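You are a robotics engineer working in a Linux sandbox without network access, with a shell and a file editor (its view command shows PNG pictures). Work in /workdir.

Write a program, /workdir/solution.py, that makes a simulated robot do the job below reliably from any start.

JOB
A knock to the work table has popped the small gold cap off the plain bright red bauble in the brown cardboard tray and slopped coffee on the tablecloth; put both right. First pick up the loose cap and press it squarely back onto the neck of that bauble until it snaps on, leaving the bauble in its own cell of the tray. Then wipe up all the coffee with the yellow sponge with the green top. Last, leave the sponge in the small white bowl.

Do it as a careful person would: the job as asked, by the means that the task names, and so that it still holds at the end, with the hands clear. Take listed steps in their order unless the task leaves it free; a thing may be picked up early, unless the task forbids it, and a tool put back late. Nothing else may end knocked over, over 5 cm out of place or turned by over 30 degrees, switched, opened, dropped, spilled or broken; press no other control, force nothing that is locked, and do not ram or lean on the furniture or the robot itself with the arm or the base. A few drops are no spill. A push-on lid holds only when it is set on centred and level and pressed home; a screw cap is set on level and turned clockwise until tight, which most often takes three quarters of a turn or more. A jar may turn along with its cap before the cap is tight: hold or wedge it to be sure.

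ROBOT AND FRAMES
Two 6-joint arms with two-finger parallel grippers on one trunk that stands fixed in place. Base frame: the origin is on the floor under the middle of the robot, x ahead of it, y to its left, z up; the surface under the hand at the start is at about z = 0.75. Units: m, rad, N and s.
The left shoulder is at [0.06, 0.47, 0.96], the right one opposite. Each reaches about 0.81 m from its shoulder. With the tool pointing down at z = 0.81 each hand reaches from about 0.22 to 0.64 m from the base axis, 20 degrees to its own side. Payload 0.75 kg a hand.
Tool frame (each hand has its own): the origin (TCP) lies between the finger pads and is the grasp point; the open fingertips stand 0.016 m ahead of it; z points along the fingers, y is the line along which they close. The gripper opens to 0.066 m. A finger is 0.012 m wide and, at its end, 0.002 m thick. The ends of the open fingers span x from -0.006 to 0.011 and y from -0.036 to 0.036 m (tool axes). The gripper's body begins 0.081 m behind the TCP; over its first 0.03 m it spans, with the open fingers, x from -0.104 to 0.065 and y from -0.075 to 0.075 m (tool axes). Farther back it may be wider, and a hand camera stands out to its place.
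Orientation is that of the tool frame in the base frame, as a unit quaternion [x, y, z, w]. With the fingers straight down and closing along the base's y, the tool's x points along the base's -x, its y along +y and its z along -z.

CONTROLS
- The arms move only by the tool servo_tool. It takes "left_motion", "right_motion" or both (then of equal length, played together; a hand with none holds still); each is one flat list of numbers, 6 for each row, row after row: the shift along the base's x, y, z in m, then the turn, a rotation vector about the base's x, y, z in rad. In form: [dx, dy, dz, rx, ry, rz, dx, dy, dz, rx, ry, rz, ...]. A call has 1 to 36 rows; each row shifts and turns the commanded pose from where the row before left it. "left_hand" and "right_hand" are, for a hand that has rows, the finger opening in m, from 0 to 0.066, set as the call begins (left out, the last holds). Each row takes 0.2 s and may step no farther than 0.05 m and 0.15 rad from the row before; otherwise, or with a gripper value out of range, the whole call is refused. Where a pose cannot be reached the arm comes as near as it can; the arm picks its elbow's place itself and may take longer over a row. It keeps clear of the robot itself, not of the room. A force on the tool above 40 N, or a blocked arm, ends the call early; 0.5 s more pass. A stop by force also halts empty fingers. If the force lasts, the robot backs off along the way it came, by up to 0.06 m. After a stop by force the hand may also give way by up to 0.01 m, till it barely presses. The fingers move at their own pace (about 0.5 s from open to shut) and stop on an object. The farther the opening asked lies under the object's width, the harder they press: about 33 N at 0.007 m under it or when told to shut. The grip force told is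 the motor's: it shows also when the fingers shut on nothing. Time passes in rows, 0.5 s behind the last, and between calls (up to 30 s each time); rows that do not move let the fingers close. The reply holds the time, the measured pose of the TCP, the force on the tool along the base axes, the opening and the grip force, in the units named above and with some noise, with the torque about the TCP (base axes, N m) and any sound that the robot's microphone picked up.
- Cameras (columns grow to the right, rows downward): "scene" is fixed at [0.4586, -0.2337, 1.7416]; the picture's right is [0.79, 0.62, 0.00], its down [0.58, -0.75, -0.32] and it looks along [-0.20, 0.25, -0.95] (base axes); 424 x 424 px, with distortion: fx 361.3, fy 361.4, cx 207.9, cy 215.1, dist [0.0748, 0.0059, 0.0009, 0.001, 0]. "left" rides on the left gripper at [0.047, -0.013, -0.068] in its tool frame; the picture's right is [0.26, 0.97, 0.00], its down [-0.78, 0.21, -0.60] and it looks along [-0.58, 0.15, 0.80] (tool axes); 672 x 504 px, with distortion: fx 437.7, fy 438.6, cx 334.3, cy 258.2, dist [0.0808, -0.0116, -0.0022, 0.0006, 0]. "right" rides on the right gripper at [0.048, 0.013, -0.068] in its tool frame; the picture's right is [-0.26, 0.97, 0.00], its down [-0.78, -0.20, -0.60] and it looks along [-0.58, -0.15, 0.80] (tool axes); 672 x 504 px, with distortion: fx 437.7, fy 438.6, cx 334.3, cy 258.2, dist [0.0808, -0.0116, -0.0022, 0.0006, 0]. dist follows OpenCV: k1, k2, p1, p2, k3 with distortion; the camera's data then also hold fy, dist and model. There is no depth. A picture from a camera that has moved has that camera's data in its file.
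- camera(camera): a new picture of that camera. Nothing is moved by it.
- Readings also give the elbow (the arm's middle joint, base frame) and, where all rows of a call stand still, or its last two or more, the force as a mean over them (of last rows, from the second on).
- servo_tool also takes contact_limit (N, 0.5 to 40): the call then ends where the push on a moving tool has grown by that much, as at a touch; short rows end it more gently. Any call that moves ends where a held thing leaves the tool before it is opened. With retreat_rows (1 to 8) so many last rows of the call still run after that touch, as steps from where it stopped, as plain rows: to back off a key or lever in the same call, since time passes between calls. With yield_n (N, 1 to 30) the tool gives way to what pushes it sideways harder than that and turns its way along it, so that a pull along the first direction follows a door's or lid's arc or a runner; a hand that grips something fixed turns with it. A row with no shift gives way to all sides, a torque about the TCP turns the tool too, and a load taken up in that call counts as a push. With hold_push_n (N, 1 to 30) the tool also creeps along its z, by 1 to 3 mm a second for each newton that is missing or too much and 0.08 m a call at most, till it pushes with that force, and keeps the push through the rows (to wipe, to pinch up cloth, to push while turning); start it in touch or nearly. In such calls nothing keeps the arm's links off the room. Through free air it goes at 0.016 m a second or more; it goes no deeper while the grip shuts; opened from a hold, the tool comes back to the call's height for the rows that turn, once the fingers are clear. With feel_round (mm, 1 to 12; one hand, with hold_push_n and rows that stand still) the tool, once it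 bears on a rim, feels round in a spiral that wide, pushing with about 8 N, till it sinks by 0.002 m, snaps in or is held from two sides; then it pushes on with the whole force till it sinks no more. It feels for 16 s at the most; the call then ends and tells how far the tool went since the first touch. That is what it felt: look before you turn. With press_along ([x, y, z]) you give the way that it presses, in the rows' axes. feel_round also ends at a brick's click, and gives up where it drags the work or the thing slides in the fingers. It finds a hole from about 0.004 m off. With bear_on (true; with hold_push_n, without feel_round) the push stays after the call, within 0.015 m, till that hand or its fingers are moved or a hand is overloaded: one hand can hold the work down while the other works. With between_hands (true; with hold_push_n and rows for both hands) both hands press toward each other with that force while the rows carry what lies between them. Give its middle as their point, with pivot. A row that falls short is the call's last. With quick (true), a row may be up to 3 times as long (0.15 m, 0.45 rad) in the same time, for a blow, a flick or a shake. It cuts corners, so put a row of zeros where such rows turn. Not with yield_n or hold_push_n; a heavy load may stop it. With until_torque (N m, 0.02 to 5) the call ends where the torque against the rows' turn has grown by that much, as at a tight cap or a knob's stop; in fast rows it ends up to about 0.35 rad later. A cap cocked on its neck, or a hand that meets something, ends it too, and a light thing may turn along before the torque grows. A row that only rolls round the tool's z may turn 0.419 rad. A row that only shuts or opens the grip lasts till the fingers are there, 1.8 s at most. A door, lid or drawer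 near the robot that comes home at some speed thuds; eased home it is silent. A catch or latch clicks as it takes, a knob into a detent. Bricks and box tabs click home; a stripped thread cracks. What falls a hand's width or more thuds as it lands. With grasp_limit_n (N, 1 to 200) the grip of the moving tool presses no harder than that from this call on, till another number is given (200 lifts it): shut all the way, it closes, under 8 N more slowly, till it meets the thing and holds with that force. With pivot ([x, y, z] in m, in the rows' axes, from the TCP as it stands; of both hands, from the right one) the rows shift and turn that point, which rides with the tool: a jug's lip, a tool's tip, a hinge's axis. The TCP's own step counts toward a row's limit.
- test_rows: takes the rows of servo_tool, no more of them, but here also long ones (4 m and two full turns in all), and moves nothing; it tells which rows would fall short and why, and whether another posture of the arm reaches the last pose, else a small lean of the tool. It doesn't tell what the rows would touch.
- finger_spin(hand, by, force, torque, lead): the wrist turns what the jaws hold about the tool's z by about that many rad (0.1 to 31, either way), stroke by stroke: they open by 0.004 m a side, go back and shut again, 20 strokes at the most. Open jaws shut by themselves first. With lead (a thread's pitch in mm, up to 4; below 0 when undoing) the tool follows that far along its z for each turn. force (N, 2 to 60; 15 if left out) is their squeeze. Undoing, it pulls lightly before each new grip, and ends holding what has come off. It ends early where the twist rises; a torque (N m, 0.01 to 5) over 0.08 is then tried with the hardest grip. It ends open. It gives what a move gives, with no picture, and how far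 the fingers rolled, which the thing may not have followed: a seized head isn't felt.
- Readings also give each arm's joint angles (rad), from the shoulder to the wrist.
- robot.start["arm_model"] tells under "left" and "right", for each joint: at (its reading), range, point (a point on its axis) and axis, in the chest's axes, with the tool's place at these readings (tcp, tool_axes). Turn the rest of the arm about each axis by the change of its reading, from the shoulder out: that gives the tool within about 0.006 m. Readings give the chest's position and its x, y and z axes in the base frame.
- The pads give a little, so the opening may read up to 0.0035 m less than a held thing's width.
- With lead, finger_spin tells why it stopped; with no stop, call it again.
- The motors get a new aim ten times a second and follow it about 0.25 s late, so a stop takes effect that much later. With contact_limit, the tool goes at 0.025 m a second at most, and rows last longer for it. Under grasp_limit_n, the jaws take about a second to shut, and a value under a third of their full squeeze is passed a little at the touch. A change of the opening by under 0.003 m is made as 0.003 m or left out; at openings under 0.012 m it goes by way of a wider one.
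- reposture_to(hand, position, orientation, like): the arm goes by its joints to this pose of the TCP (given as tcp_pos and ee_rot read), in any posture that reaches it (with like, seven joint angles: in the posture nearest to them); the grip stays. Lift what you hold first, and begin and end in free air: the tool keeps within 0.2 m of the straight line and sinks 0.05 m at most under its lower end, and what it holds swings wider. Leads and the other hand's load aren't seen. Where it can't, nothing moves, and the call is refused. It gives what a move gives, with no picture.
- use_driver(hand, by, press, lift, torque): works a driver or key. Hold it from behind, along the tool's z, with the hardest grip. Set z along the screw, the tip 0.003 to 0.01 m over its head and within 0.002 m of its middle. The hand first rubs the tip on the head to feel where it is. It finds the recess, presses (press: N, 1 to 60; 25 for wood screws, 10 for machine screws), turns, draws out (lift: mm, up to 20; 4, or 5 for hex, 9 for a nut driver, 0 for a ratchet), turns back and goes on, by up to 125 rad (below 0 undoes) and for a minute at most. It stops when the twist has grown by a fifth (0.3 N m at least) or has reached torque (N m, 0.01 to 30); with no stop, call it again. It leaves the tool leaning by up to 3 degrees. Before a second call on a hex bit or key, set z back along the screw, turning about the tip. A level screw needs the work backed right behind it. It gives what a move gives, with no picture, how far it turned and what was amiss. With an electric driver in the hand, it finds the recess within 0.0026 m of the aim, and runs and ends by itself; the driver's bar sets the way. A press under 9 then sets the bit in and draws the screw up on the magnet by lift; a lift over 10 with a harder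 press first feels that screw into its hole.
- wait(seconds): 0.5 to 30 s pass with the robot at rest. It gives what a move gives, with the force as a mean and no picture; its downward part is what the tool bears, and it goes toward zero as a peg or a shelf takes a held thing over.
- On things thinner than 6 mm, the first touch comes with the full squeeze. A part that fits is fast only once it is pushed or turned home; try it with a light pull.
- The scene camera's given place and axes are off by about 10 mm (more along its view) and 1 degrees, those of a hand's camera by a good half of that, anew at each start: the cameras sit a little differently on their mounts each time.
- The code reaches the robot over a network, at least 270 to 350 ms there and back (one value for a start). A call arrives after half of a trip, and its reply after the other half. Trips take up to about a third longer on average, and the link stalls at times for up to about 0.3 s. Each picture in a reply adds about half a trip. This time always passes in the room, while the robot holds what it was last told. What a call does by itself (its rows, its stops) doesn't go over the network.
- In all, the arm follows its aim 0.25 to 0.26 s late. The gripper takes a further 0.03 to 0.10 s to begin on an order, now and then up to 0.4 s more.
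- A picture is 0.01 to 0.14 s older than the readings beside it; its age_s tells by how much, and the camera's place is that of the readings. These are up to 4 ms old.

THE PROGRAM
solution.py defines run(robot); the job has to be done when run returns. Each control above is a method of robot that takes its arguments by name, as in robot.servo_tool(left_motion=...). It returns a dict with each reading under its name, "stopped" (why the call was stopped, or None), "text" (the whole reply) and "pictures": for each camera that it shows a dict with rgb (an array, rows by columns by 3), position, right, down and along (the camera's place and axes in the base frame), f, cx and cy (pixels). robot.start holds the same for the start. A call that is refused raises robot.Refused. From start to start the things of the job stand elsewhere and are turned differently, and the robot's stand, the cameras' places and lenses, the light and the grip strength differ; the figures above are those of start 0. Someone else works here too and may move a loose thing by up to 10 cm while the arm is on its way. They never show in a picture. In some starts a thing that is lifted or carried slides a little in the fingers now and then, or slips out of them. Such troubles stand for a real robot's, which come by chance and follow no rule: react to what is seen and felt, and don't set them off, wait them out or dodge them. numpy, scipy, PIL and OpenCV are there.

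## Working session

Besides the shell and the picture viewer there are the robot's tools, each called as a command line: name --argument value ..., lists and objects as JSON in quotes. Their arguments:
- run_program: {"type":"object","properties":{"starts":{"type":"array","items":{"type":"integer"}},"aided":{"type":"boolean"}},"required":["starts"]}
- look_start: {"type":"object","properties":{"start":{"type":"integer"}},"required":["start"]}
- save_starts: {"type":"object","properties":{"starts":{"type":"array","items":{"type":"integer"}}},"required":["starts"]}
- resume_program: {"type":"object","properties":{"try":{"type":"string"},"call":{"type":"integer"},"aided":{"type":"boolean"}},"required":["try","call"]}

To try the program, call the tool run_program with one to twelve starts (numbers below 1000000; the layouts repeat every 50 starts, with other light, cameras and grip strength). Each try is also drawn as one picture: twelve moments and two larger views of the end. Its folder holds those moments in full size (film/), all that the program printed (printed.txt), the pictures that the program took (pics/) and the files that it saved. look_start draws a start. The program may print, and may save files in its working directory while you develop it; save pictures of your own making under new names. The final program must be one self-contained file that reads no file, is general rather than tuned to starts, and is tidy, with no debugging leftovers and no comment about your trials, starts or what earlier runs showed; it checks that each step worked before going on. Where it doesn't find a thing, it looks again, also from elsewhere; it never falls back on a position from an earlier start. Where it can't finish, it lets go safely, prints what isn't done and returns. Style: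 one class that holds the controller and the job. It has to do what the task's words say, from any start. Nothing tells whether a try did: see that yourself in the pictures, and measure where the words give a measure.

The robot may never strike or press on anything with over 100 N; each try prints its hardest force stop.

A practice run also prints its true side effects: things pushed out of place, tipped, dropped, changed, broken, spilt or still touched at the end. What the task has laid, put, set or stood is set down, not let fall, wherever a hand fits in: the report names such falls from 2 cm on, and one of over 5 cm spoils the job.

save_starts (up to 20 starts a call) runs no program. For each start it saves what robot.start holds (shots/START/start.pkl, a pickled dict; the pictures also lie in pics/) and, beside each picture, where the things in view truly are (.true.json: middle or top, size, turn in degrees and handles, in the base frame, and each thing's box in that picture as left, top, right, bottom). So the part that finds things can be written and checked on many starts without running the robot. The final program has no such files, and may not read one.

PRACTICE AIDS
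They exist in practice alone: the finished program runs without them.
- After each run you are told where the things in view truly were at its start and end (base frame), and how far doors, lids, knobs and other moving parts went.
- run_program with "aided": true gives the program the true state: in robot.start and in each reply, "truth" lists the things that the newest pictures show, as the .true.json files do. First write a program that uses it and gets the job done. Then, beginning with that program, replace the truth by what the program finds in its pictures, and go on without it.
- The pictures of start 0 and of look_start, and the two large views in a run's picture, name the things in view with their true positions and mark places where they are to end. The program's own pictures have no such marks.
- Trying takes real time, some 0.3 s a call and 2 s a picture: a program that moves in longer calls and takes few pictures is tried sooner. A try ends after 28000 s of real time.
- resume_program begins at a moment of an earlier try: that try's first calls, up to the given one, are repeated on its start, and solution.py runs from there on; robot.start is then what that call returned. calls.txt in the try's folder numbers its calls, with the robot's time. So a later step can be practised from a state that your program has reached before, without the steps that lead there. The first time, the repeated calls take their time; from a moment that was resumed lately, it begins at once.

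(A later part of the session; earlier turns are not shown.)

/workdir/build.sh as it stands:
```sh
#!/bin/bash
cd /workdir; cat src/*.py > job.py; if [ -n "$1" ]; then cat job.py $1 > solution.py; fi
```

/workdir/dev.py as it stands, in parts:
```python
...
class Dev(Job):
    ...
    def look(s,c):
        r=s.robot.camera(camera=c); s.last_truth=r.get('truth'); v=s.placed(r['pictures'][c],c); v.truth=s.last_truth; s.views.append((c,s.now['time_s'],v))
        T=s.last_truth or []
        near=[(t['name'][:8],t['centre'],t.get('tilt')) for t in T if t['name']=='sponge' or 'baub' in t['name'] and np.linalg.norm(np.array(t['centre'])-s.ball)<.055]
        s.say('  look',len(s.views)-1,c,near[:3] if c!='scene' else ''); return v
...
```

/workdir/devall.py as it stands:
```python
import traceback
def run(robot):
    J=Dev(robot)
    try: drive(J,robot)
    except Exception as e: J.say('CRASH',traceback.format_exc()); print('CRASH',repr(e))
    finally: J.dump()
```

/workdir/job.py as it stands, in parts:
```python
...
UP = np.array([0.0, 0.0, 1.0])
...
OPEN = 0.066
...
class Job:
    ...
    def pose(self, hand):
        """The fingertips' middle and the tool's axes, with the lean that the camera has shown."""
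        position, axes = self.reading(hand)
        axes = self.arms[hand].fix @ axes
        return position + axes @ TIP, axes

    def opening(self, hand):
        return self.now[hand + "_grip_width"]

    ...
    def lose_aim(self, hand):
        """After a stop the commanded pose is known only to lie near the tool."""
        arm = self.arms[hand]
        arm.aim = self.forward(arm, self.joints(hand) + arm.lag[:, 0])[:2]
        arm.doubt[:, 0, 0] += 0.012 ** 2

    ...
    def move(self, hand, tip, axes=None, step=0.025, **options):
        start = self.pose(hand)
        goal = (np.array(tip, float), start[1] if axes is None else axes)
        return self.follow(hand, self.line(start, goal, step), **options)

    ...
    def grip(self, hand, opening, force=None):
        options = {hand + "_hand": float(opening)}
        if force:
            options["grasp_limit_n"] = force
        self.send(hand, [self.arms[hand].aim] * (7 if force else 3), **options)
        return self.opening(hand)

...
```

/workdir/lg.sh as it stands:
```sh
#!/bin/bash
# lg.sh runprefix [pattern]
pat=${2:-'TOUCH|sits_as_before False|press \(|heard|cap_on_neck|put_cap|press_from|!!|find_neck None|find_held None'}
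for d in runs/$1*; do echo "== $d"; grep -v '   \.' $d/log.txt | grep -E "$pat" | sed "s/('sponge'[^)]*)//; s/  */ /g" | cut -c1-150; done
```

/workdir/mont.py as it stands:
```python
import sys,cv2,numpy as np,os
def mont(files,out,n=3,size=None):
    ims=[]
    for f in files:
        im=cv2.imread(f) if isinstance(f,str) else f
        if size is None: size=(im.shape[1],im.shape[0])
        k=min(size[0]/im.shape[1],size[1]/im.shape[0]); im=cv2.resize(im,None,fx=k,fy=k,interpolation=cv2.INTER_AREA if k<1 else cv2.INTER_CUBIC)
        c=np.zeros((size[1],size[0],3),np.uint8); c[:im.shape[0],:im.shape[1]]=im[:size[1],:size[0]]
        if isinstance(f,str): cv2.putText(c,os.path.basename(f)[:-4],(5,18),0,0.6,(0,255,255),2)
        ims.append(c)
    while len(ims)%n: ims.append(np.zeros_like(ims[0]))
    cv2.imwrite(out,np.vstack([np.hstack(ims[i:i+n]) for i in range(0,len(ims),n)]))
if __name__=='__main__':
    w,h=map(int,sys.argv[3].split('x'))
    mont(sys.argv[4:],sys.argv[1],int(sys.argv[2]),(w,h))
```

```bash
cd /workdir && ./lg.sh 040_start122 'PUT|put_sponge|dents|find_rim|!!|CRASH|Error|sponge_in_bowl|find_sponge|has_sponge|spot_bowl|carry|take_' | cut -c1-200; ./lg.sh 040_start138 'PUT|put_sponge|dents|find_rim|!!|CRASH|Error|sponge_in_bowl|find_sponge|has_sponge|spot_bowl|carry|take_' | head -70
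```

```text
== runs/040_start122
t10 spot_bowl ({centre=[ 435.1 -247.9 799. ] way=[707.1 707.1 0. ] length=0.01105 width=0.009985 score=0.9838} {centre=[ 518.9 -581. 799. ] way=[1000.
t10 > locate (right spot_bowl bowl None)
t10 spot_bowl ({centre=[ 435. -247.8 799. ] way=[ 447.2 -894.4 0. ] length=0.01089 width=0.00955 score=0.9669} {centre=[ 519.8 -580. 799. ] way=[1000.
t10 spot_bowl ({centre=[ 435. -247.8 799. ] way=[ 447.2 -894.4 0. ] length=0.01089 width=0.00955 score=0.9669} {centre=[ 519.8 -580. 799. ] way=[1000.
t16 spot_bowl ({centre=[ 434.6 -260. 799. ] way=[913.8 406.1 0. ] length=0.03242 width=0.02221 score=0.9488})
t25 find_rim {centre=[ 446.6 -258. 801. ] score=1.941}
t30 find_rim {centre=[ 446.6 -258. 801. ] score=1.736}
t36 spot_bowl ({centre=[ 435.2 -247.7 799. ] way=[ 707.1 -707.1 0. ] length=0.009985 width=0.008925 score=0.9883} {centre=[ 519.6 -580.4 799. ] way=[1
t36 spot_bowl ({centre=[ 435.2 -247.7 799. ] way=[ 707.1 -707.1 0. ] length=0.009985 width=0.008925 score=0.9883} {centre=[ 519.6 -580.4 799. ] way=[1
t36 > take_sponge (right)
t39 spot_bowl ({centre=[ 435.2 -247.8 799. ] way=[ 447.2 -894.4 0. ] length=0.01089 width=0.00955 score=0.981} {centre=[ 519.6 -581.1 799. ] way=[1000
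t48 find_sponge {centre=[ 260.4 -202. 782.4] way=[998.2 -32.9 -51. ] up=[ 49. -59.3 997. ]}
t54 find_sponge {centre=[ 266.7 -209. 781.2] way=[997.7 -47.6 -48.9] up=[ 45.9 -62.7 997. ]}
t59 find_sponge {centre=[ 268.8 -210.8 782.1] way=[997.4 -53.2 -48.7] up=[ 45.5 -60.8 997.1]}
t64 dents [0.6 0. ]
t68 find_sponge {centre=[ 268.6 -210.8 782.1] way=[997.1 -54.3 -52.5] up=[ 49.1 -60.7 996.9]}
t70 find_sponge {centre=[ 268.8 -210.7 782.2] way=[997.3 -54.4 -50.2] up=[ 46.9 -59.6 997.1]}
t78 dents [0. 0.1]
t81 dents [ 0.1 -0. ]
t89 has_sponge True
t89 > carry_to_bowl (right)
t93 spot_bowl ({centre=[ 435.4 -247.3 799. ] way=[1000. 0. 0.] length=0.0105 width=0.009 score=0.9972} {centre=[ 519.3 -580.6 799. ] way=[970.1 242.5 
t93 has_sponge True
t93 carry_to_bowl True
t93 > put_sponge [ 446.6 -258. 801. ]
t98 PUT tip [ 462.4 -248.7 839.4] {'sponge': [466, -242, 845], 'g bowl': [445, -252, 774]}
t102 PUT tip [ 463.1 -248.2 825.1] {'sponge': [466, -241, 830], 'g bowl': [445, -252, 774]}
t105 PUT tip [ 464.2 -247.6 808.5] {'sponge': [467, -240, 815], 'g bowl': [445, -252, 775]}
t108 PUT tip [ 463.9 -247.7 808.3] {'sponge': [457, -246, 800], 'g bowl': [445, -252, 774]}
t113 PUT tip [ 451.7 -256.2 838. ] {'sponge': [451, -250, 812], 'g bowl': [445, -252, 774]}
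t113 > sponge_in_bowl (right)
t117 find_sponge {centre=[ 415.8 -256.4 902.5] way=[-342.8 -757. 556.3] up=[-548.1 642.1 536. ]}
t122 !! heard: thud
t122 spot_bowl ({centre=[ 435.9 -245.8 799. ] way=[ 0. 1000. 0.] length=0.0045 width=0.003 score=0.718} {centre=[ 518.7 -581.3 799. ] way=[1000. 0. 0.
t122 spot_bowl ({centre=[ 435.9 -245.8 799. ] way=[ 0. 1000. 0.] length=0.0045 width=0.003 score=0.718} {centre=[ 518.7 -581.3 799. ] way=[1000. 0. 0.
t122 sponge_in_bowl True
== runs/040_start138
t9 spot_bowl ({centre=[ 434.7 -313.3 799. ] way=[1000. 0. 0.] length=0.0075 width=0.006 score=0.8864})
t9 > locate (right spot_bowl bowl None)
t9 spot_bowl ({centre=[ 434.8 -313.1 799. ] way=[1000. 0. 0.] length=0.0075 width=0.006 score=0.878})
t9 spot_bowl ({centre=[ 434.8 -313.1 799. ] way=[1000. 0. 0.] length=0.0075 width=0.006 score=0.878})
t16 spot_bowl ({centre=[ 433. -304.4 799. ] way=[948.7 316.2 0. ] length=0.03423 width=0.0219 score=0.9271})
t22 find_rim {centre=[ 443. -293.4 791. ] score=0.8381}
t33 find_rim {centre=[ 445. -292.4 791. ] score=0.9651}
t39 spot_bowl ({centre=[ 429.9 -366.4 799. ] way=[ 0. 1000. 0.] length=0.0075 width=0.006 score=0.8585})
t39 spot_bowl ({centre=[ 429.9 -366.4 799. ] way=[ 0. 1000. 0.] length=0.0075 width=0.006 score=0.8585})
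t39 > take_sponge (right)
t42 spot_bowl ({centre=[ 429.8 -366.5 799. ] way=[ 0. 1000. 0.] length=0.0075 width=0.006 score=0.8605})
t46 find_sponge {centre=[ 305.4 -352.4 781.3] way=[ 898.5 -438.9 8.3] up=[-10.1 -1.7 999.9]}
t51 find_sponge {centre=[ 304.4 -350.1 782. ] way=[ 910.3 -412.9 -28. ] up=[ 19.4 -25.1 999.5]}
t56 find_sponge {centre=[ 302.4 -349.5 781.2] way=[ 913.8 -405. -31.4] up=[ 20.4 -31.3 999.3]}
t63 dents [-0. 1.4]
t66 find_sponge {centre=[ 301.7 -349.4 781.3] way=[ 915.6 -401.2 -26.9] up=[ 16. -30.6 999.4]}
t68 find_sponge {centre=[ 301.9 -349.1 781.1] way=[ 915.8 -400.6 -27.6] up=[ 15.6 -33. 999.3]}
t74 dents [0. 0.2]
t77 dents [0. 0.]
t84 has_sponge True
t84 > carry_to_bowl (right)
t89 spot_bowl ()
t93 spot_bowl ({centre=[ 430. -365.7 799. ] way=[1000. 0. 0.] length=0.0075 width=0.006 score=0.8448})
t97 spot_bowl ({centre=[ 431. -366.4 799. ] way=[ 0. 1000. 0.] length=0.006 width=0.006 score=0.7511})
t97 has_sponge True
t97 carry_to_bowl True
t97 > put_sponge [ 430. -365.7 799. ]
t102 PUT tip [ 449. -359.5 842.1] {'sponge': [445, -359, 848], 'g bowl': [437, -354, 774]}
t105 PUT tip [ 447.5 -360.1 820.8] {'sponge': [444, -360, 826], 'g bowl': [437, -354, 774]}
t108 PUT tip [ 448.8 -359.6 822.5] {'sponge': [445, -359, 828], 'g bowl': [437, -354, 774]}
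t111 PUT tip [ 448.9 -360.3 808.8] {'sponge': [445, -361, 815], 'g bowl': [437, -354, 774]}
t114 PUT tip [ 448.8 -359.8 808.8] {'sponge': [445, -360, 814], 'g bowl': [437, -354, 774]}
t118 PUT tip [ 435.7 -363.6 833.8] {'sponge': [442, -359, 817], 'g bowl': [437, -354, 774]}
t118 > sponge_in_bowl (right)
t122 sponge_in_bowl False
t122 > take_sponge (right)
t128 spot_bowl ({centre=[ 429.6 -366.1 799. ] way=[ 0. 1000. 0.] length=0.006 width=0.006 score=0.8935})
t128 spot_bowl ({centre=[ 429.8 -366.1 799. ] way=[ 0. 1000. 0.] length=0.0075 width=0.006 score=0.915})
t140 !! heard: thud
t148 find_sponge {centre=[378.2 -21.5 780.4] way=[852.6 522.3 14.7] up=[ -6.8 -17.1 999.8]}
t152 find_sponge {centre=[377.6 -21.9 781.4] way=[846.5 532.4 -3.8] up=[ 9.7 -8.3 999.9]}
t155 find_sponge {centre=[377. -22. 781.2] way=[844.3 535.9 -5.1] up=[ 10.1 -6.5 999.9]}
t160 dents [ 0. -0.]
t163 dents [-0. 0.]
t170 has_sponge True
t170 > carry_to_bowl (right)
t176 spot_bowl ({centre=[ 430.6 -366.6 799. ] way=[707.1 707.1 0. ] length=0.005743 width=0.005743 score=0.7677})
t176 has_sponge True
t176 carry_to_bowl True
t176 > put_sponge [ 430. -365.7 799. ]
t181 PUT tip [ 445.7 -361.5 836.1] {'sponge': [444, -360, 844], 'g bowl': [437, -354, 774]}
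t184 PUT tip [ 447.2 -360.7 821.6] {'sponge': [445, -360, 830], 'g bowl': [437, -354, 774]}
t187 PUT tip [ 450.4 -359.2 822.8] {'sponge': [448, -359, 831], 'g bowl': [437, -354, 774]}
t190 PUT tip [ 451.7 -360. 825.4] {'sponge': [450, -360, 834], 'g bowl': [437, -354, 774]}
t193 PUT tip [ 449.1 -360.7 821.1] {'sponge': [447, -360, 829], 'g bowl': [437, -354, 774]}
t196 PUT tip [ 449.6 -360.3 807. ] {'sponge': [448, -360, 815], 'g bowl': [437, -354, 774]}
t198 PUT tip [ 450.5 -359.8 806.8] {'sponge': [448, -360, 814], 'g bowl': [437, -354, 774]}
t203 PUT tip [ 436.8 -364.2 840.4] {'sponge': [441, -359, 820], 'g bowl': [437, -354, 774]}
t203 > sponge_in_bowl (right)
t207 find_sponge {centre=[ 317.3 -392.4 992.2] way=[ -81.6 -996.7 0. ] up=[ -0. 0. 1000.]}
t207 sponge_in_bowl False
t207 > take_sponge (right)
t213 spot_bowl ()
t213 spot_bowl ()
t248 CRASH Traceback (most recent call last):
 self.take_sponge(hand)
 File "solution.py", line 1240, in take_sponge
 raise RuntimeError(f"the {name} was not found")
RuntimeError: the sponge was not found
```

View /workdir/runs/040_start122/film.png

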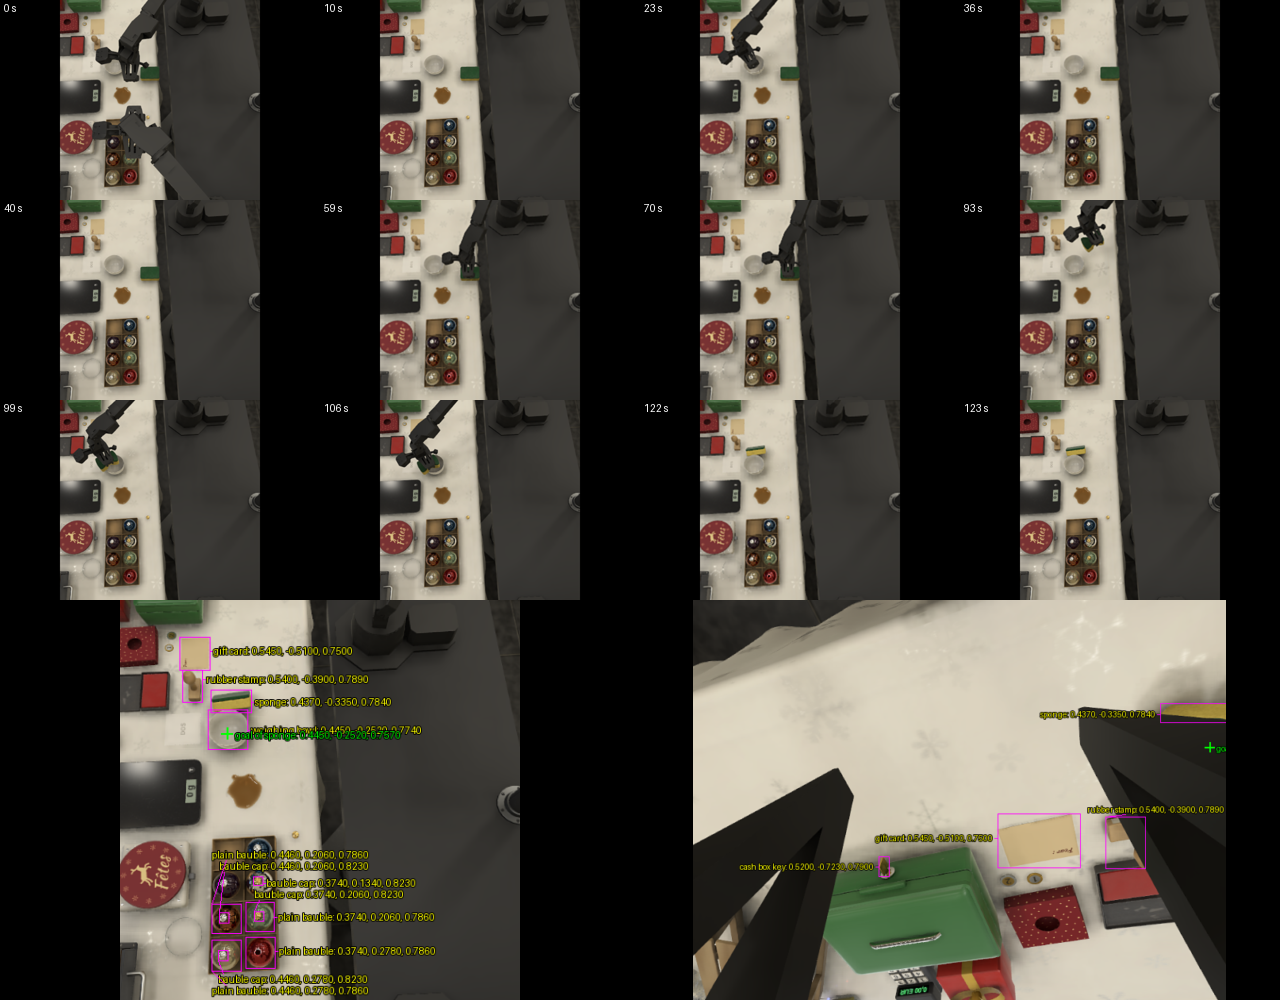

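```bash
cd /workdir && grep -E 'look|PUT' runs/040_start122/log.txt | tail -22 | cut -c1-140; grep -A200 '> put_sponge' runs/040_start122/log.txt | grep '   \.' | cut -c1-170; cat vw.py
```

```text
t78   look 14 right [('sponge', [0.269, -0.203, 0.766], None)]
t81   look 15 right [('sponge', [0.269, -0.202, 0.766], None)]
t89   look 16 right [('sponge', [0.272, -0.201, 0.804], None)]
t93   look 17 scene 
t93   look 18 right [('sponge', [0.34, -0.314, 0.89], None)]
t98   look 19 right [('sponge', [0.466, -0.242, 0.845], None)]
t98   look 20 scene 
t98 PUT tip [ 462.4 -248.7  839.4] {'sponge': [466, -242, 845], 'g bowl': [445, -252, 774]}
t102   look 21 right [('sponge', [0.467, -0.241, 0.831], None)]
t102   look 22 scene 
t102 PUT tip [ 463.1 -248.2  825.1] {'sponge': [466, -241, 830], 'g bowl': [445, -252, 774]}
t105   look 23 right [('sponge', [0.467, -0.24, 0.815], None)]
t105   look 24 scene 
t105 PUT tip [ 464.2 -247.6  808.5] {'sponge': [467, -240, 815], 'g bowl': [445, -252, 775]}
t108   look 25 right [('sponge', [0.457, -0.246, 0.8], None)]
t108   look 26 scene 
t108 PUT tip [ 463.9 -247.7  808.3] {'sponge': [457, -246, 800], 'g bowl': [445, -252, 774]}
t113   look 27 right [('sponge', [0.451, -0.25, 0.812], None)]
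t113   look 28 scene 
t113 PUT tip [ 451.7 -256.2  838. ] {'sponge': [451, -250, 812], 'g bowl': [445, -252, 774]}
t117   look 29 right [('sponge', [0.427, -0.264, 0.876], None)]
t122   look 30 scene 
t98    . r [ 462.4 -248.7  839.4] F [ 1.1  0.9 -0.7] w 32.2 g 10 q [27 31 85  4 67 -3]  
t102    . r [ 463.1 -248.2  825.1] F [5.1 3.  1.8] w 32.2 g 10 q [27 32 87  4 64 -3]  
t105    . r [ 464.2 -247.6  808.5] F [6.8 3.  0.8] w 32.2 g 9 q [27 34 87  4 62 -4]  
t108    . r [ 463.9 -247.7  808.3] F [11.5  5.5  0.6] w 66.1 g 0 q [27 34 87  4 62 -4]  
t113    . r [ 451.7 -256.2  838. ] F [ 5.   3.  -1.1] w 66.1 g 0 q [27 28 90  4 65 -4]  
t117    . r [ 427.9 -269.7  901.8] F [ 1.  -0.1 -2.8] w 66.1 g 0 q [27 19 93  4 71 -3]  
t122    . r [ 247.3 -500.6 1038. ] F [-3.6  0.3 -1.4] w 66.1 g 0 q [-11 -29 119   2  94 -11] heard: thud 
import sys,pickle,numpy as np,cv2
from mont import mont
# vw.py run cols WxH crop(x0,y0,x1,y1|-) idx...
V=pickle.load(open(sys.argv[1]+'/views.pkl','rb')); w,h=map(int,sys.argv[3].split('x'))
idx=[]
for a in sys.argv[5:]:
    if ':' in a: l,u=a.split(':'); idx+=list(range(int(l),min(int(u),len(V))))
    else: idx.append(int(a))
ims=[]
for i in idx or range(len(V)):
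    c,t,v=V[i][:3]; im=v.rgb[...,::-1].copy()
    if sys.argv[4]!='-' and c!='scene': x0,y0,x1,y1=map(int,sys.argv[4].split(',')); im=im[y0:y1,x0:x1]
    k=min(w/im.shape[1],h/im.shape[0]); im=cv2.resize(im,None,fx=k,fy=k,interpolation=cv2.INTER_CUBIC if k>1 else cv2.INTER_AREA)
    cv2.putText(im,f'{i} t{t:.0f}',(4,16),0,.55,(0,255,255),2); ims.append(im)
mont(ims,'tmp/a.png',int(sys.argv[2]),(w,h)); print(len(V))
```

```bash
cd /workdir && python vw.py runs/040_start122 3 448x336 - 15 16 23 25 27 29
```

```text
31
```

View /workdir/tmp/a.png

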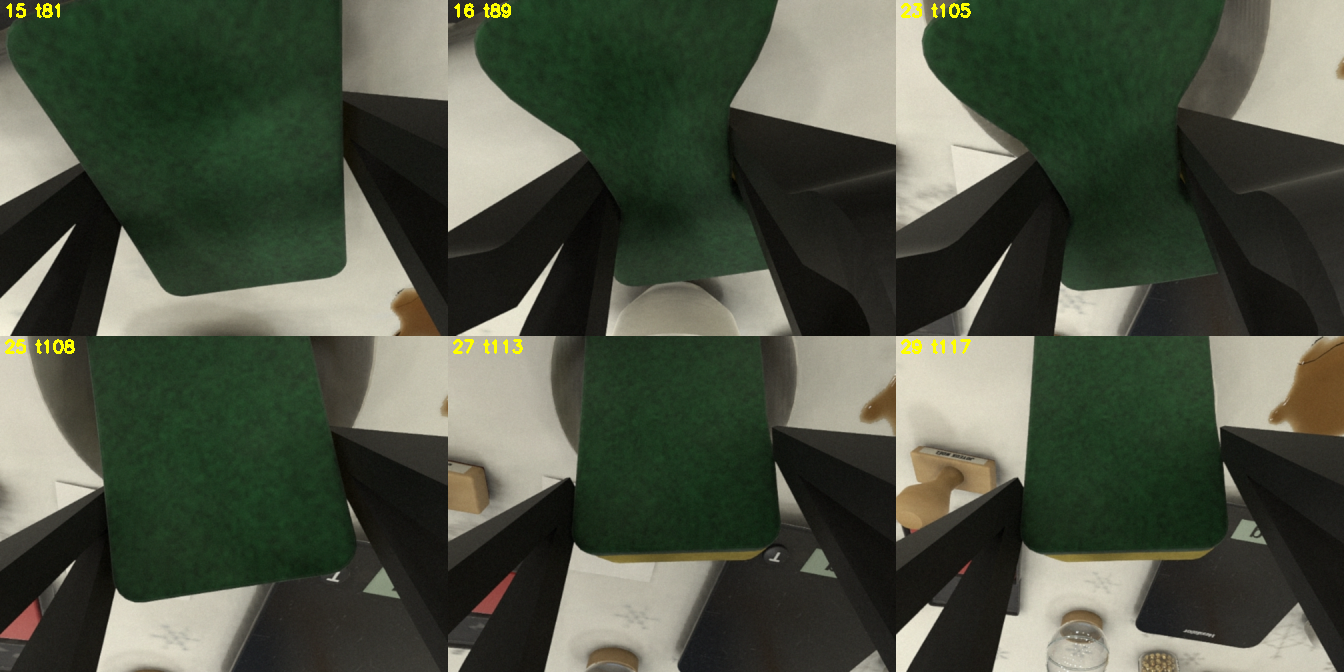

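```bash
cd /workdir && tail -22 runs/040_start122/calls.txt | cut -c1-150; python vw.py runs/040_start138 4 336x252 - 16 24 26 28 30 32 33 34; grep -E 'look' runs/040_start138/log.txt | sed -n '14,36p' | cut -c1-100
```

```text
44 93.4 s servo_tool
45 93.8 s camera
46 94.5 s camera
47 98.4 s servo_tool
48 98.7 s camera
49 99.2 s camera
50 101.5 s servo_tool
51 101.8 s camera
52 102.3 s camera
53 105.2 s servo_tool
54 105.5 s camera
55 106.0 s camera
56 107.8 s servo_tool
57 108.2 s camera
58 108.7 s camera
59 112.6 s servo_tool
60 113.0 s camera
61 113.6 s camera
62 116.8 s servo_tool
63 117.2 s camera
64 122.0 s servo_tool
65 122.4 s camera
73
t74   look 13 right [('sponge', [0.299, -0.35, 0.766], None)]
t77   look 14 right [('sponge', [0.299, -0.35, 0.766], None)]
t84   look 15 right [('sponge', [0.297, -0.347, 0.805], None)]
t89   look 16 scene 
t93   look 17 scene 
t97   look 18 scene 
t97   look 19 right [('sponge', [0.298, -0.395, 0.884], None)]
t102   look 20 right [('sponge', [0.445, -0.359, 0.848], None)]
t102   look 21 scene 
t105   look 22 right [('sponge', [0.444, -0.36, 0.826], None)]
t105   look 23 scene 
t108   look 24 right [('sponge', [0.445, -0.359, 0.828], None)]
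t108   look 25 scene 
t111   look 26 right [('sponge', [0.445, -0.361, 0.815], None)]
t111   look 27 scene 
t114   look 28 right [('sponge', [0.445, -0.36, 0.814], None)]
t114   look 29 scene 
t118   look 30 right [('sponge', [0.442, -0.359, 0.817], None)]
t118   look 31 scene 
t122   look 32 right [('sponge', [0.409, -0.365, 0.881], None)]
t128   look 33 scene 
t128   look 34 scene 
t136   look 35 right [('sponge', [0.247, -0.018, 0.939], None)]
```

View /workdir/tmp/a.png

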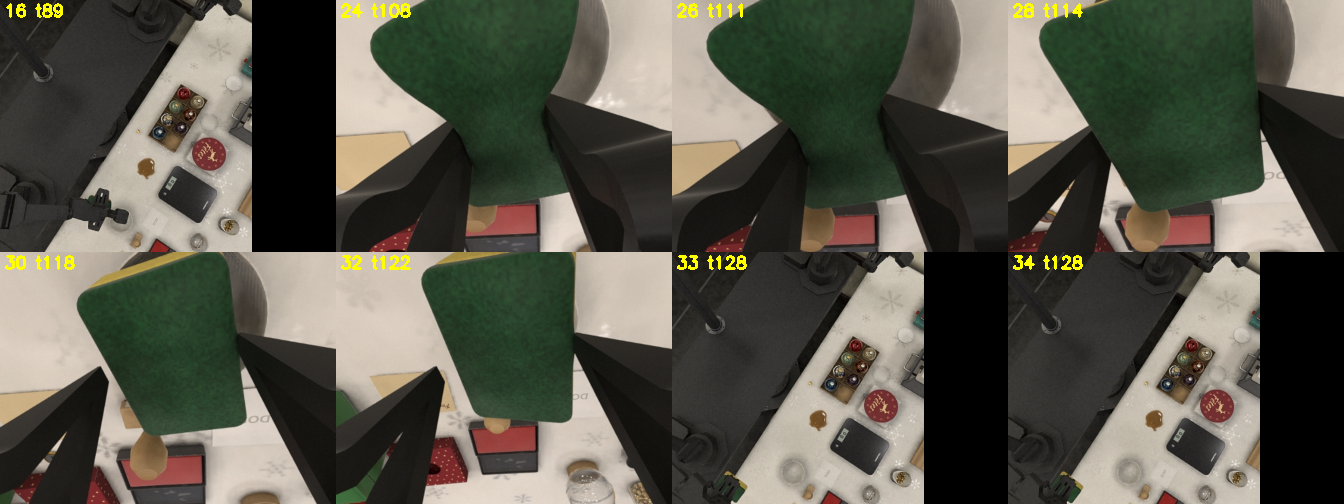

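```bash
cd /workdir && cat > devx.py <<'E'
def drive(J,robot):
    h='right'; J.lose_aim(h)
    def tell(n):
        J.look(h); print(n,J.pose(h)[0]*1e3,'w %.1f'%(J.opening(h)*1e3),[(t['centre']) for t in J.last_truth or [] if t['name']=='sponge'])
    tell('start')
    robot.wait(seconds=3); tell('waited')
    for w in (0.05,0.03):
        J.grip(h,w); J.grip(h,w); tell('shut'); J.grip(h,OPEN); tell('open')
    J.move(h,J.pose(h)[0]+0.02*UP); tell('up')
E
cat devbase.py devall.py devx.py > dev.py; ./build.sh dev.py; grep -n . runs/040_start138/calls.txt | awk '$2>113 && $2<123'
```

```text
63:63 113.8 s servo_tool
64:64 114.2 s camera
65:65 114.6 s camera
66:66 118.1 s servo_tool
67:67 118.4 s camera
68:68 118.9 s camera
69:69 122.0 s servo_tool
70:70 122.3 s camera
```

resume_program --try "040_start122" --call 61 --aided true

```text
start 122: the program ran to its end; ended at 134 s after 17 calls; force stops 0; side effects: sponge was laid on the spill, not wiped over it; picture: runs/041_start122/film.png
truly, at the start (base frame, m): plain bauble middle [0.374, 0.278, 0.786], turned -90.0 degrees; sponge middle [0.269, -0.203, 0.766]; weighing bowl middle [0.445, -0.252, 0.774], turned -180.0 degrees; bauble cap middle [0.374, 0.134, 0.823], turned -90.0 degrees; bauble cap middle [0.374, 0.206, 0.823], turned -90.0 degrees; bauble cap middle [0.374, 0.062, 0.823], turned -90.0 degrees; bauble cap middle [0.446, 0.134, 0.823], turned -90.0 degrees; bauble cap middle [0.446, 0.206, 0.823], turned -90.0 degrees; plain bauble middle [0.374, 0.134, 0.786], turned -90.0 degrees; plain bauble middle [0.374, 0.062, 0.786], turned -90.0 degrees; plain bauble middle [0.374, 0.206, 0.786], turned -90.0 degrees; bauble cap middle [0.29, 0.02, 0.759], turned -90.0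 degrees; bauble cap middle [0.446, 0.278, 0.823], turned -90.0 degrees; plain bauble middle [0.446, 0.134, 0.786], turned -90.0 degrees; plain bauble middle [0.446, 0.206, 0.786], turned -90.0 degrees; bauble tray middle [0.41, 0.17, 0.764], turned -90.0 degrees
truly, at the end (base frame, m): plain bauble middle [0.374, 0.278, 0.786], turned -90.0 degrees; sponge middle [0.458, -0.247, 0.8]; weighing bowl middle [0.445, -0.252, 0.774], turned 180.0 degrees; kitchen scale tare button middle [0.539, -0.155, 0.769], slid to -0.0 (shut 0.0, open 0.002); transfer sheet middle [0.57, -0.28, 0.751], its own corners [[0.525, -0.235, 0.75], [0.525, -0.325, 0.75], [0.615, -0.325, 0.75], [0.615, -0.235, 0.75]], 100% lying open; rubber stamp middle [0.54, -0.39, 0.789], turned -90.0 degrees; kitchen scale middle [0.625, -0.1, 0.759], turned -90.0 degrees; ink pad middle [0.68, -0.39, 0.758], turned -90.0 degrees; bauble top half middle [0.76, -0.25, 0.819], turned -90.0 degrees; fillable bauble middle [0.76, -0.25, 0.773], turned -90.0 degrees; wooden ring stand middle [0.76, -0.25, 0.757], turned -90.0 degrees; bauble cap middle [0.374, 0.062, 0.823], turned -90.0 degrees; plain bauble middle [0.374, 0.062, 0.786], turned -90.0 degrees; bauble cap middle [0.29, 0.02, 0.759], turned -90.0 degrees; coin middle [0.615, -0.53, 0.751], turned -90.0 degrees; bauble cap middle [0.446, 0.278, 0.823], turned -90.0 degrees
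truly, parts that move: kitchen scale tare button slides from 0 (shut) to 2 (open) mm: -0 at the start, -0 to -0 on the way, -0 at the end; turntable switch slides from 0 (shut) to 14 (open) mm: 0 at the start, 0 to 0 on the way, 0 at the end; heat press switch slides from 0 (shut) to 14 (open) mm: 0 at the start, 0 to 0 on the way, 0 at the end
start [ 450.3 -255.9  838.3] w 66.1 [[0.451, -0.25, 0.812]]
waited [ 450.3 -255.9  838.3] w 66.1 [[0.451, -0.25, 0.812]]
shut [ 450.3 -255.9  838.7] w 50.4 [[0.451, -0.248, 0.811]]
open [ 450.3 -255.9  838.7] w 66.1 [[0.459, -0.247, 0.8]]
shut [ 450.2 -255.9  838.8] w 30.0 [[0.458, -0.247, 0.8]]
open [ 450.2 -255.9  839. ] w 66.1 [[0.458, -0.247, 0.8]]
up [ 451.6 -255.8  859.3] w 66.1 [[0.458, -0.247, 0.8]]
```

resume_program --try "040_start138" --call 68 --aided true

```text
start 138: the program ran to its end; ended at 138 s after 17 calls; force stops 0; side effects: sponge is still touched; sponge was laid on the spill, not wiped over it; picture: runs/042_start138/film.png
truly, at the start (base frame, m): plain bauble middle [0.374, 0.278, 0.786], turned -90.0 degrees; sponge middle [0.3, -0.349, 0.766]; weighing bowl middle [0.442, -0.301, 0.774], turned 99.0 degrees; bauble cap middle [0.374, 0.134, 0.823], turned -90.0 degrees; bauble cap middle [0.374, 0.206, 0.823], turned -90.0 degrees; bauble cap middle [0.374, 0.062, 0.823], turned -90.0 degrees; bauble cap middle [0.446, 0.134, 0.823], turned -90.0 degrees; plain bauble middle [0.374, 0.134, 0.786], turned -90.0 degrees; bauble cap middle [0.446, 0.206, 0.823], turned -90.0 degrees; plain bauble middle [0.374, 0.206, 0.786], turned -90.0 degrees; plain bauble middle [0.374, 0.062, 0.786], turned -90.0 degrees; plain bauble middle [0.446, 0.134, 0.786], turned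 -90.0 degrees; plain bauble middle [0.446, 0.206, 0.786], turned -90.0 degrees; bauble cap middle [0.446, 0.278, 0.823], turned -90.0 degrees; bauble tray middle [0.41, 0.17, 0.764], turned -90.0 degrees; bauble cap middle [0.29, 0.02, 0.759], turned -90.0 degrees
truly, at the end (base frame, m): plain bauble middle [0.374, 0.278, 0.786], turned -90.0 degrees; sponge middle [0.439, -0.355, 0.831]; weighing bowl middle [0.437, -0.354, 0.774], turned 98.0 degrees; rubber stamp middle [0.54, -0.39, 0.789], turned -90.0 degrees; transfer sheet middle [0.57, -0.28, 0.751], its own corners [[0.525, -0.235, 0.75], [0.525, -0.325, 0.75], [0.615, -0.325, 0.75], [0.615, -0.235, 0.75]], 100% lying open; gift card middle [0.545, -0.51, 0.75], turned -90.0 degrees; kitchen scale tare button middle [0.539, -0.155, 0.769], slid to -0.0 (shut 0.0, open 0.002); ink pad middle [0.68, -0.39, 0.758], turned -90.0 degrees; coin middle [0.615, -0.53, 0.751], turned -90.0 degrees; star-print card stand middle [0.7, -0.53, 0.761], turned -87.0 degrees; kitchen scale middle [0.625, -0.1, 0.759], turned -90.0 degrees; bauble top half middle [0.76, -0.25, 0.819], turned -90.0 degrees; fillable bauble middle [0.76, -0.25, 0.773], turned -90.0 degrees; wooden ring stand middle [0.76, -0.25, 0.757], turned -90.0 degrees; bauble cap middle [0.446, 0.278, 0.823], turned -90.0 degrees; bauble cap middle [0.374, 0.206, 0.823], turned -90.0 degrees
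truly, parts that move: kitchen scale tare button slides from 0 (shut) to 2 (open) mm: -0 at the start, -0 to -0 on the way, -0 at the end; heat press switch slides from 0 (shut) to 14 (open) mm: 0 at the start, 0 to 0 on the way, 0 at the end; engraver switch slides from 0 (shut) to 14 (open) mm: 0 at the start, 0 to 0 on the way, 0 at the end; cash box lid turns from 0 (shut) to 105 (open) degrees: -0 at the start, -0 to -0 on the way, -0 at the end
start [ 435.9 -365.5  833.9] w 66.0 [[0.442, -0.359, 0.817]]
waited [ 435.9 -365.5  833.9] w 66.0 [[0.442, -0.359, 0.817]]
shut [ 436.2 -365.6  834.6] w 49.9 [[0.442, -0.368, 0.817]]
open [ 436.2 -365.7  834.7] w 66.0 [[0.44, -0.361, 0.817]]
shut [ 436.2 -365.8  834.8] w 30.1 [[0.444, -0.378, 0.817]]
open [ 436.1 -365.9  834.9] w 66.0 [[0.44, -0.361, 0.817]]
up [ 437.1 -365.8  855.7] w 66.0 [[0.44, -0.355, 0.831]]
```

```bash
cd /workdir && ./lg.sh 040_start20 'PUT|put_sponge|dents|find_rim|!!|CRASH|Error|sponge_in_bowl|find_sponge|has_sponge|spot_bowl|carry|take_|locate' | cut -c1-130 | head -60;  ./lg.sh 040_start21 'PUT|put_sponge|find_rim|!!|CRASH|Error|sponge_in_bowl|spot_bowl|carry|take_|locate' | cut -c1-130 | head -40
```

```text
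== runs/040_start20
t10 spot_bowl ({centre=[ 425.6 -244.8 799. ] way=[1000. 0. 0.] length=0.012 width=0.012 score=0.8964} {centre=[ 688.4 -223.8 799. 
t10 > locate (right spot_bowl bowl None)
t10 spot_bowl ({centre=[ 425.6 -244.7 799. ] way=[1000. 0. 0.] length=0.012 width=0.012 score=0.9079} {centre=[ 686.9 -225. 799. ]
t10 spot_bowl ({centre=[ 425.6 -244.7 799. ] way=[1000. 0. 0.] length=0.012 width=0.012 score=0.9079} {centre=[ 686.9 -225. 799. ]
t16 spot_bowl ({centre=[ 408.9 -254.9 799. ] way=[1000. 0. 0.] length=0.021 width=0.0195 score=0.8568})
t16 locate (view {centre=[ 408.9 -254.9 799. ] way=[1000. 0. 0.] length=0.021 width=0.0195 score=0.8568})
t23 find_rim {centre=[ 412.9 -248.9 799. ] score=1.721}
t30 find_rim {centre=[ 413.9 -248.9 799. ] score=1.695}
t36 spot_bowl ({centre=[ 425.4 -244.9 799. ] way=[ 707.1 -707.1 0. ] length=0.01211 width=0.01105 score=0.9207} {centre=[ 688.8 -2
t36 spot_bowl ({centre=[ 425.4 -244.9 799. ] way=[ 707.1 -707.1 0. ] length=0.01211 width=0.01105 score=0.9207} {centre=[ 688.8 -2
t36 > take_sponge (right)
t39 > locate (right spot_sponge sponge None)
t39 spot_bowl ({centre=[ 425.5 -244.8 799. ] way=[707.1 707.1 0. ] length=0.01211 width=0.01105 score=0.9003} {centre=[ 686.1 -226
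t44 locate (view {centre=[ 278.7 -349. 782. ] way=[600. 800. 0.] length=0.094 width=0.0644 score=-0.001562})
t44 find_sponge {centre=[ 279.3 -348.9 780.3] way=[601.3 798.9 -10.3] up=[ 21.9 -3.6 999.8]}
t50 find_sponge {centre=[ 278. -346.6 781.1] way=[587.1 809.4 -11.3] up=[ 26.8 -5.5 999.6]}
t53 find_sponge {centre=[ 277.5 -346.1 781.4] way=[584.6 811.3 -9.2] up=[ 28. -8.9 999.6]}
t62 dents [-0. -0.]
t66 dents [-0. -0.]
t68 !! stopped in row 2 (right hand): the held thing left the tool; the commanded pose is now the measured one
t72 has_sponge True
t72 > carry_to_bowl (right)
t77 spot_bowl ({centre=[ 426.4 -243.7 799. ] way=[970.1 242.5 0. ] length=0.0146 width=0.01096 score=0.916} {centre=[ 688.5 -223.9
t77 has_sponge True
t77 carry_to_bowl True
t77 > put_sponge [ 413.9 -248.9 799. ]
t82 PUT tip [ 430.8 -239.7 842. ] {'sponge': [431, -239, 851], 'g bowl': [410, -250, 774]}
t86 PUT tip [ 430.3 -238.7 822.2] {'sponge': [431, -239, 831], 'g bowl': [410, -250, 774]}
t89 PUT tip [ 430.3 -238.6 807.1] {'sponge': [431, -239, 816], 'g bowl': [410, -250, 774]}
t92 PUT tip [ 430.2 -238.4 807.2] {'sponge': [422, -244, 800], 'g bowl': [410, -250, 774]}
t97 PUT tip [ 417.9 -246. 833.5] {'sponge': [422, -242, 800], 'g bowl': [410, -250, 774]}
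t97 > sponge_in_bowl (right)
t101 find_sponge {centre=[ 422. -240.7 809.7] way=[764.1 645.1 -1.1] up=[ 44.7 -51.2 997.7]}
t101 sponge_in_bowl False
t101 > take_sponge (right)
t104 > locate (right spot_sponge sponge None)
t108 spot_bowl ({centre=[ 687.1 -224.3 799. ] way=[928.5 371.4 0. ] length=0.02545 width=0.01598 score=0.6764})
t114 locate (view {centre=[ 417.2 -246.9 831. ] way=[800. 600. 0.] length=0.0812 width=0.0672 score=-0.01246})
t114 find_sponge {centre=[ 423.4 -240.6 811. ] way=[786. 612.1 -86.8] up=[ 71.6 49.3 996.2]}
t117 find_sponge {centre=[ 416.6 -247.3 810.3] way=[542.6 409.7 733.3] up=[-577.3 -452.3 679.9]}
t121 !! right hand out of reach, approached as far as the arm can: row 9 (row 9: the arm can't take that pose from this posture; s
t128 !! right hand out of reach, approached as far as the arm can: row 1 (row 1: the arm can't take that pose from this posture; s
t134 find_sponge {centre=[ 406.5 -244. 808.5] way=[568. 388.2 725.7] up=[-575.1 -443.5 687.4]}
t150 !! right hand out of reach, approached as far as the arm can: row 1 (row 1: the arm can't take that pose from this posture; s
t155 dents [7.7 0. ]
t159 find_sponge {centre=[ 408.7 -214.1 813.3] way=[548.7 456. 700.7] up=[-513. -478.2 712.9]}
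t177 find_sponge {centre=[ 408.2 -218.7 809.9] way=[503.5 437.6 745. ] up=[-542.2 -511.2 666.8]}
t200 dents [0. 0.]
t204 dents [-0.8 37.2]
t209 find_sponge {centre=[ 421.7 -219.9 810.3] way=[527.8 203. 824.7] up=[-793.2 -229.3 564.1]}
t227 find_sponge {centre=[ 351.6 -238. 823. ] way=[ 800.4 585.5 -128.5] up=[135.7 31.9 990.2]}
t250 dents [0. 0.]
t254 dents [0. 0.]
t261 has_sponge False
t264 !! stopped in row 5 (right hand): the force on the tool passed its limit at 40 N (the readings are from after the stop); the 
t265 > locate (right spot_sponge sponge [ 417.2 -246.9 831. ])
t276 spot_bowl ({centre=[ 688.4 -224.2 799. ] way=[961.5 274.7 0. ] length=0.02375 width=0.01943 score=0.6641})
t291 spot_bowl ()
t307 !! right hand out of reach, approached as far as the arm can: row 7 (row 7: the arm is stretched; short by 0.004 m and 0.0 ra
== runs/040_start21
t10 spot_bowl ({centre=[ 396.6 -268.7 799. ] way=[ 0. 1000. 0.] length=0.0105 width=0.009 score=0.9432} {centre=[ 673.7 -236.5 799
t10 > locate (right spot_bowl bowl None)
t10 spot_bowl ({centre=[ 396.6 -268.8 799. ] way=[ 0. 1000. 0.] length=0.0105 width=0.009 score=0.9533} {centre=[ 673.9 -237. 799.
t10 spot_bowl ({centre=[ 396.6 -268.8 799. ] way=[ 0. 1000. 0.] length=0.0105 width=0.009 score=0.9533} {centre=[ 673.9 -237. 799.
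t17 spot_bowl ({centre=[ 391.9 -254.7 799. ] way=[ 707.1 -707.1 0. ] length=0.008925 width=0.005743 score=0.9213} {centre=[ 382. -
t17 locate (view {centre=[ 391.9 -254.7 799. ] way=[ 707.1 -707.1 0. ] length=0.008925 width=0.005743 score=0.9213})
t25 find_rim {centre=[ 393.9 -257.7 799. ] score=0.6341}
t32 find_rim {centre=[ 398.9 -265.7 791. ] score=0.6662}
t32 > locate (right spot_bowl bowl [ 391.9 -254.7 799. ])
t36 spot_bowl ({centre=[ 376.4 -197.4 799. ] way=[ 948.7 -316.2 0. ] length=0.01858 width=0.0162 score=0.6652})
t40 spot_bowl ({centre=[ 375.1 -189.4 799. ] way=[ 759.3 -650.8 0. ] length=0.02184 width=0.01598 score=0.8171} {centre=[ 386.4 -1
t40 locate (view {centre=[ 375.1 -189.4 799. ] way=[ 759.3 -650.8 0. ] length=0.02184 width=0.01598 score=0.8171})
t48 find_rim {centre=[ 388.1 -179.4 797. ] score=1.532}
t53 find_rim {centre=[ 388.1 -180.4 797. ] score=1.688}
t60 spot_bowl ({centre=[ 389.8 -192.1 799. ] way=[ 0. 1000. 0.] length=0.0075 width=0.006 score=0.8274} {centre=[ 673.8 -237.1 799
t60 spot_bowl ({centre=[ 389.8 -192.1 799. ] way=[ 0. 1000. 0.] length=0.0075 width=0.006 score=0.8274} {centre=[ 673.8 -237.1 799
t60 > take_sponge (right)
t62 > locate (right spot_sponge sponge None)
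t62 spot_bowl ({centre=[ 389.8 -192.1 799. ] way=[ 0. 1000. 0.] length=0.0075 width=0.006 score=0.8325} {centre=[ 673.9 -237.1 799
t68 locate (view {centre=[ 247. -228. 782.] way=[ 0. 1000. 0.] length=0.094 width=0.064 score=-0.001281})
t105 > carry_to_bowl (right)
t110 spot_bowl ({centre=[ 390.2 -191.7 799. ] way=[ 0. 1000. 0.] length=0.0075 width=0.006 score=0.7772} {centre=[ 688.6 -247. 799
t110 carry_to_bowl True
t110 > put_sponge [ 388.1 -180.4 797. ]
t116 PUT tip [ 404.6 -166.3 839.6] {'sponge': [407, -167, 848], 'g bowl': [389, -182, 774]}
t119 PUT tip [ 402.2 -166.9 820.8] {'sponge': [405, -168, 829], 'g bowl': [389, -182, 774]}
t122 PUT tip [ 403.8 -167.4 804.7] {'sponge': [406, -168, 814], 'g bowl': [390, -181, 775]}
t125 PUT tip [ 403.9 -167.3 804.6] {'sponge': [400, -173, 800], 'g bowl': [389, -182, 774]}
t130 PUT tip [ 391.5 -177.7 832.1] {'sponge': [400, -173, 800], 'g bowl': [389, -182, 774]}
t130 > sponge_in_bowl (right)
t139 spot_bowl ({centre=[ 674. -237. 799.] way=[242.5 970.1 0. ] length=0.01787 width=0.01714 score=0.6656} {centre=[ 688.7 -246.8
t139 spot_bowl ({centre=[ 674. -237. 799.] way=[242.5 970.1 0. ] length=0.01787 width=0.01714 score=0.6656} {centre=[ 688.7 -246.8
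t139 sponge_in_bowl True
```

```bash
cd /workdir; grep -n -A22 'def put_sponge' tmp/50_sponge_slant.py; python - <<'E'
import json
T=json.load(open('shots/0/pics/000_scene.true.json'))
T=T if isinstance(T,list) else T.get('things',T)
for t in T:
    if 'bowl' in t['name'] or 'sponge' in t['name'] or 'goal' in t['name'] or 'coff' in t['name']: print(t)
E
```

```text
157:    def put_sponge(self, hand):
158-        """Slide the sponge into the bowl with one end down, for it is too long to go in level."""
159-        way = np.cross(self.unit(self.outreach(hand, self.bowl.centre)), UP)
160-        axes = self.facing(way) @ self.turn([0, -SLANT, 0])
161-        seat = self.bowl.centre + 0.009 * way + (SPONGE[2] / 2 - SPONGE_HOLD) * axes[:, 2]
162-        self.travel(hand, seat + 0.012 * way + 0.07 * UP, axes)
163-        self.settle(hand, seat + 0.012 * way + 0.04 * UP, axes, 0.002, 3)
164-        self.move(hand, seat + 0.010 * way + 0.012 * UP, axes, 0.008)
165-        self.move(hand, seat - 0.002 * UP, axes, 0.005, learn=False)
166-        self.let_go(hand)
167-        self.move(hand, self.pose(hand)[0] - 0.045 * way + 0.025 * UP, axes, 0.004, learn=False)
168-        self.move(hand, self.pose(hand)[0] + 0.04 * UP, axes)
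169-
170-    def sponge_in_bowl(self, hand):
171-        """Whether the sponge covers the bowl's middle, and the bowl does not stand empty somewhere near."""
172-        plan = self.plan(self.look_down_at(hand, self.bowl.centre, 0.2), self.bowl.centre[2] + 0.012)
173-        yellow = (plan.blue < 0.6 * plan.green) & (plan.green > 0.7 * plan.red)
174-        tops = self.patches(plan, self.green(plan) | yellow, 0.002, 0.004)
175-        covered = any(np.linalg.norm((top.centre - self.bowl.centre)[:2]) < 0.035 for top in tops)
176-        return covered and all(np.linalg.norm(place - self.bowl.centre) < 0.03
177-                               for place in self.empty_bowls(self.survey()))
{'name': 'sponge', 'centre': [0.34, -0.234, 0.766], 'corners': [[0.389, -0.212, 0.753], [0.338, -0.18, 0.753], [0.291, -0.256, 0.767], [0.342, -0.288, 0.753]], 'top_z': 0.782, 'box': [154, 291, 196, 324]}
{'name': 'weighing bowl', 'centre': [0.496, -0.226, 0.774], 'size': [0.1, 0.098, 0.049], 'yaw': 166.0, 'tilt': 0, 'foot_top_z': [0.75, 0.799], 'box': [205, 321, 245, 365]}
```

```bash
cd /workdir && python vw.py runs/042_start138 4 336x252 - 0 2 3 4 5 6
```

```text
7
```

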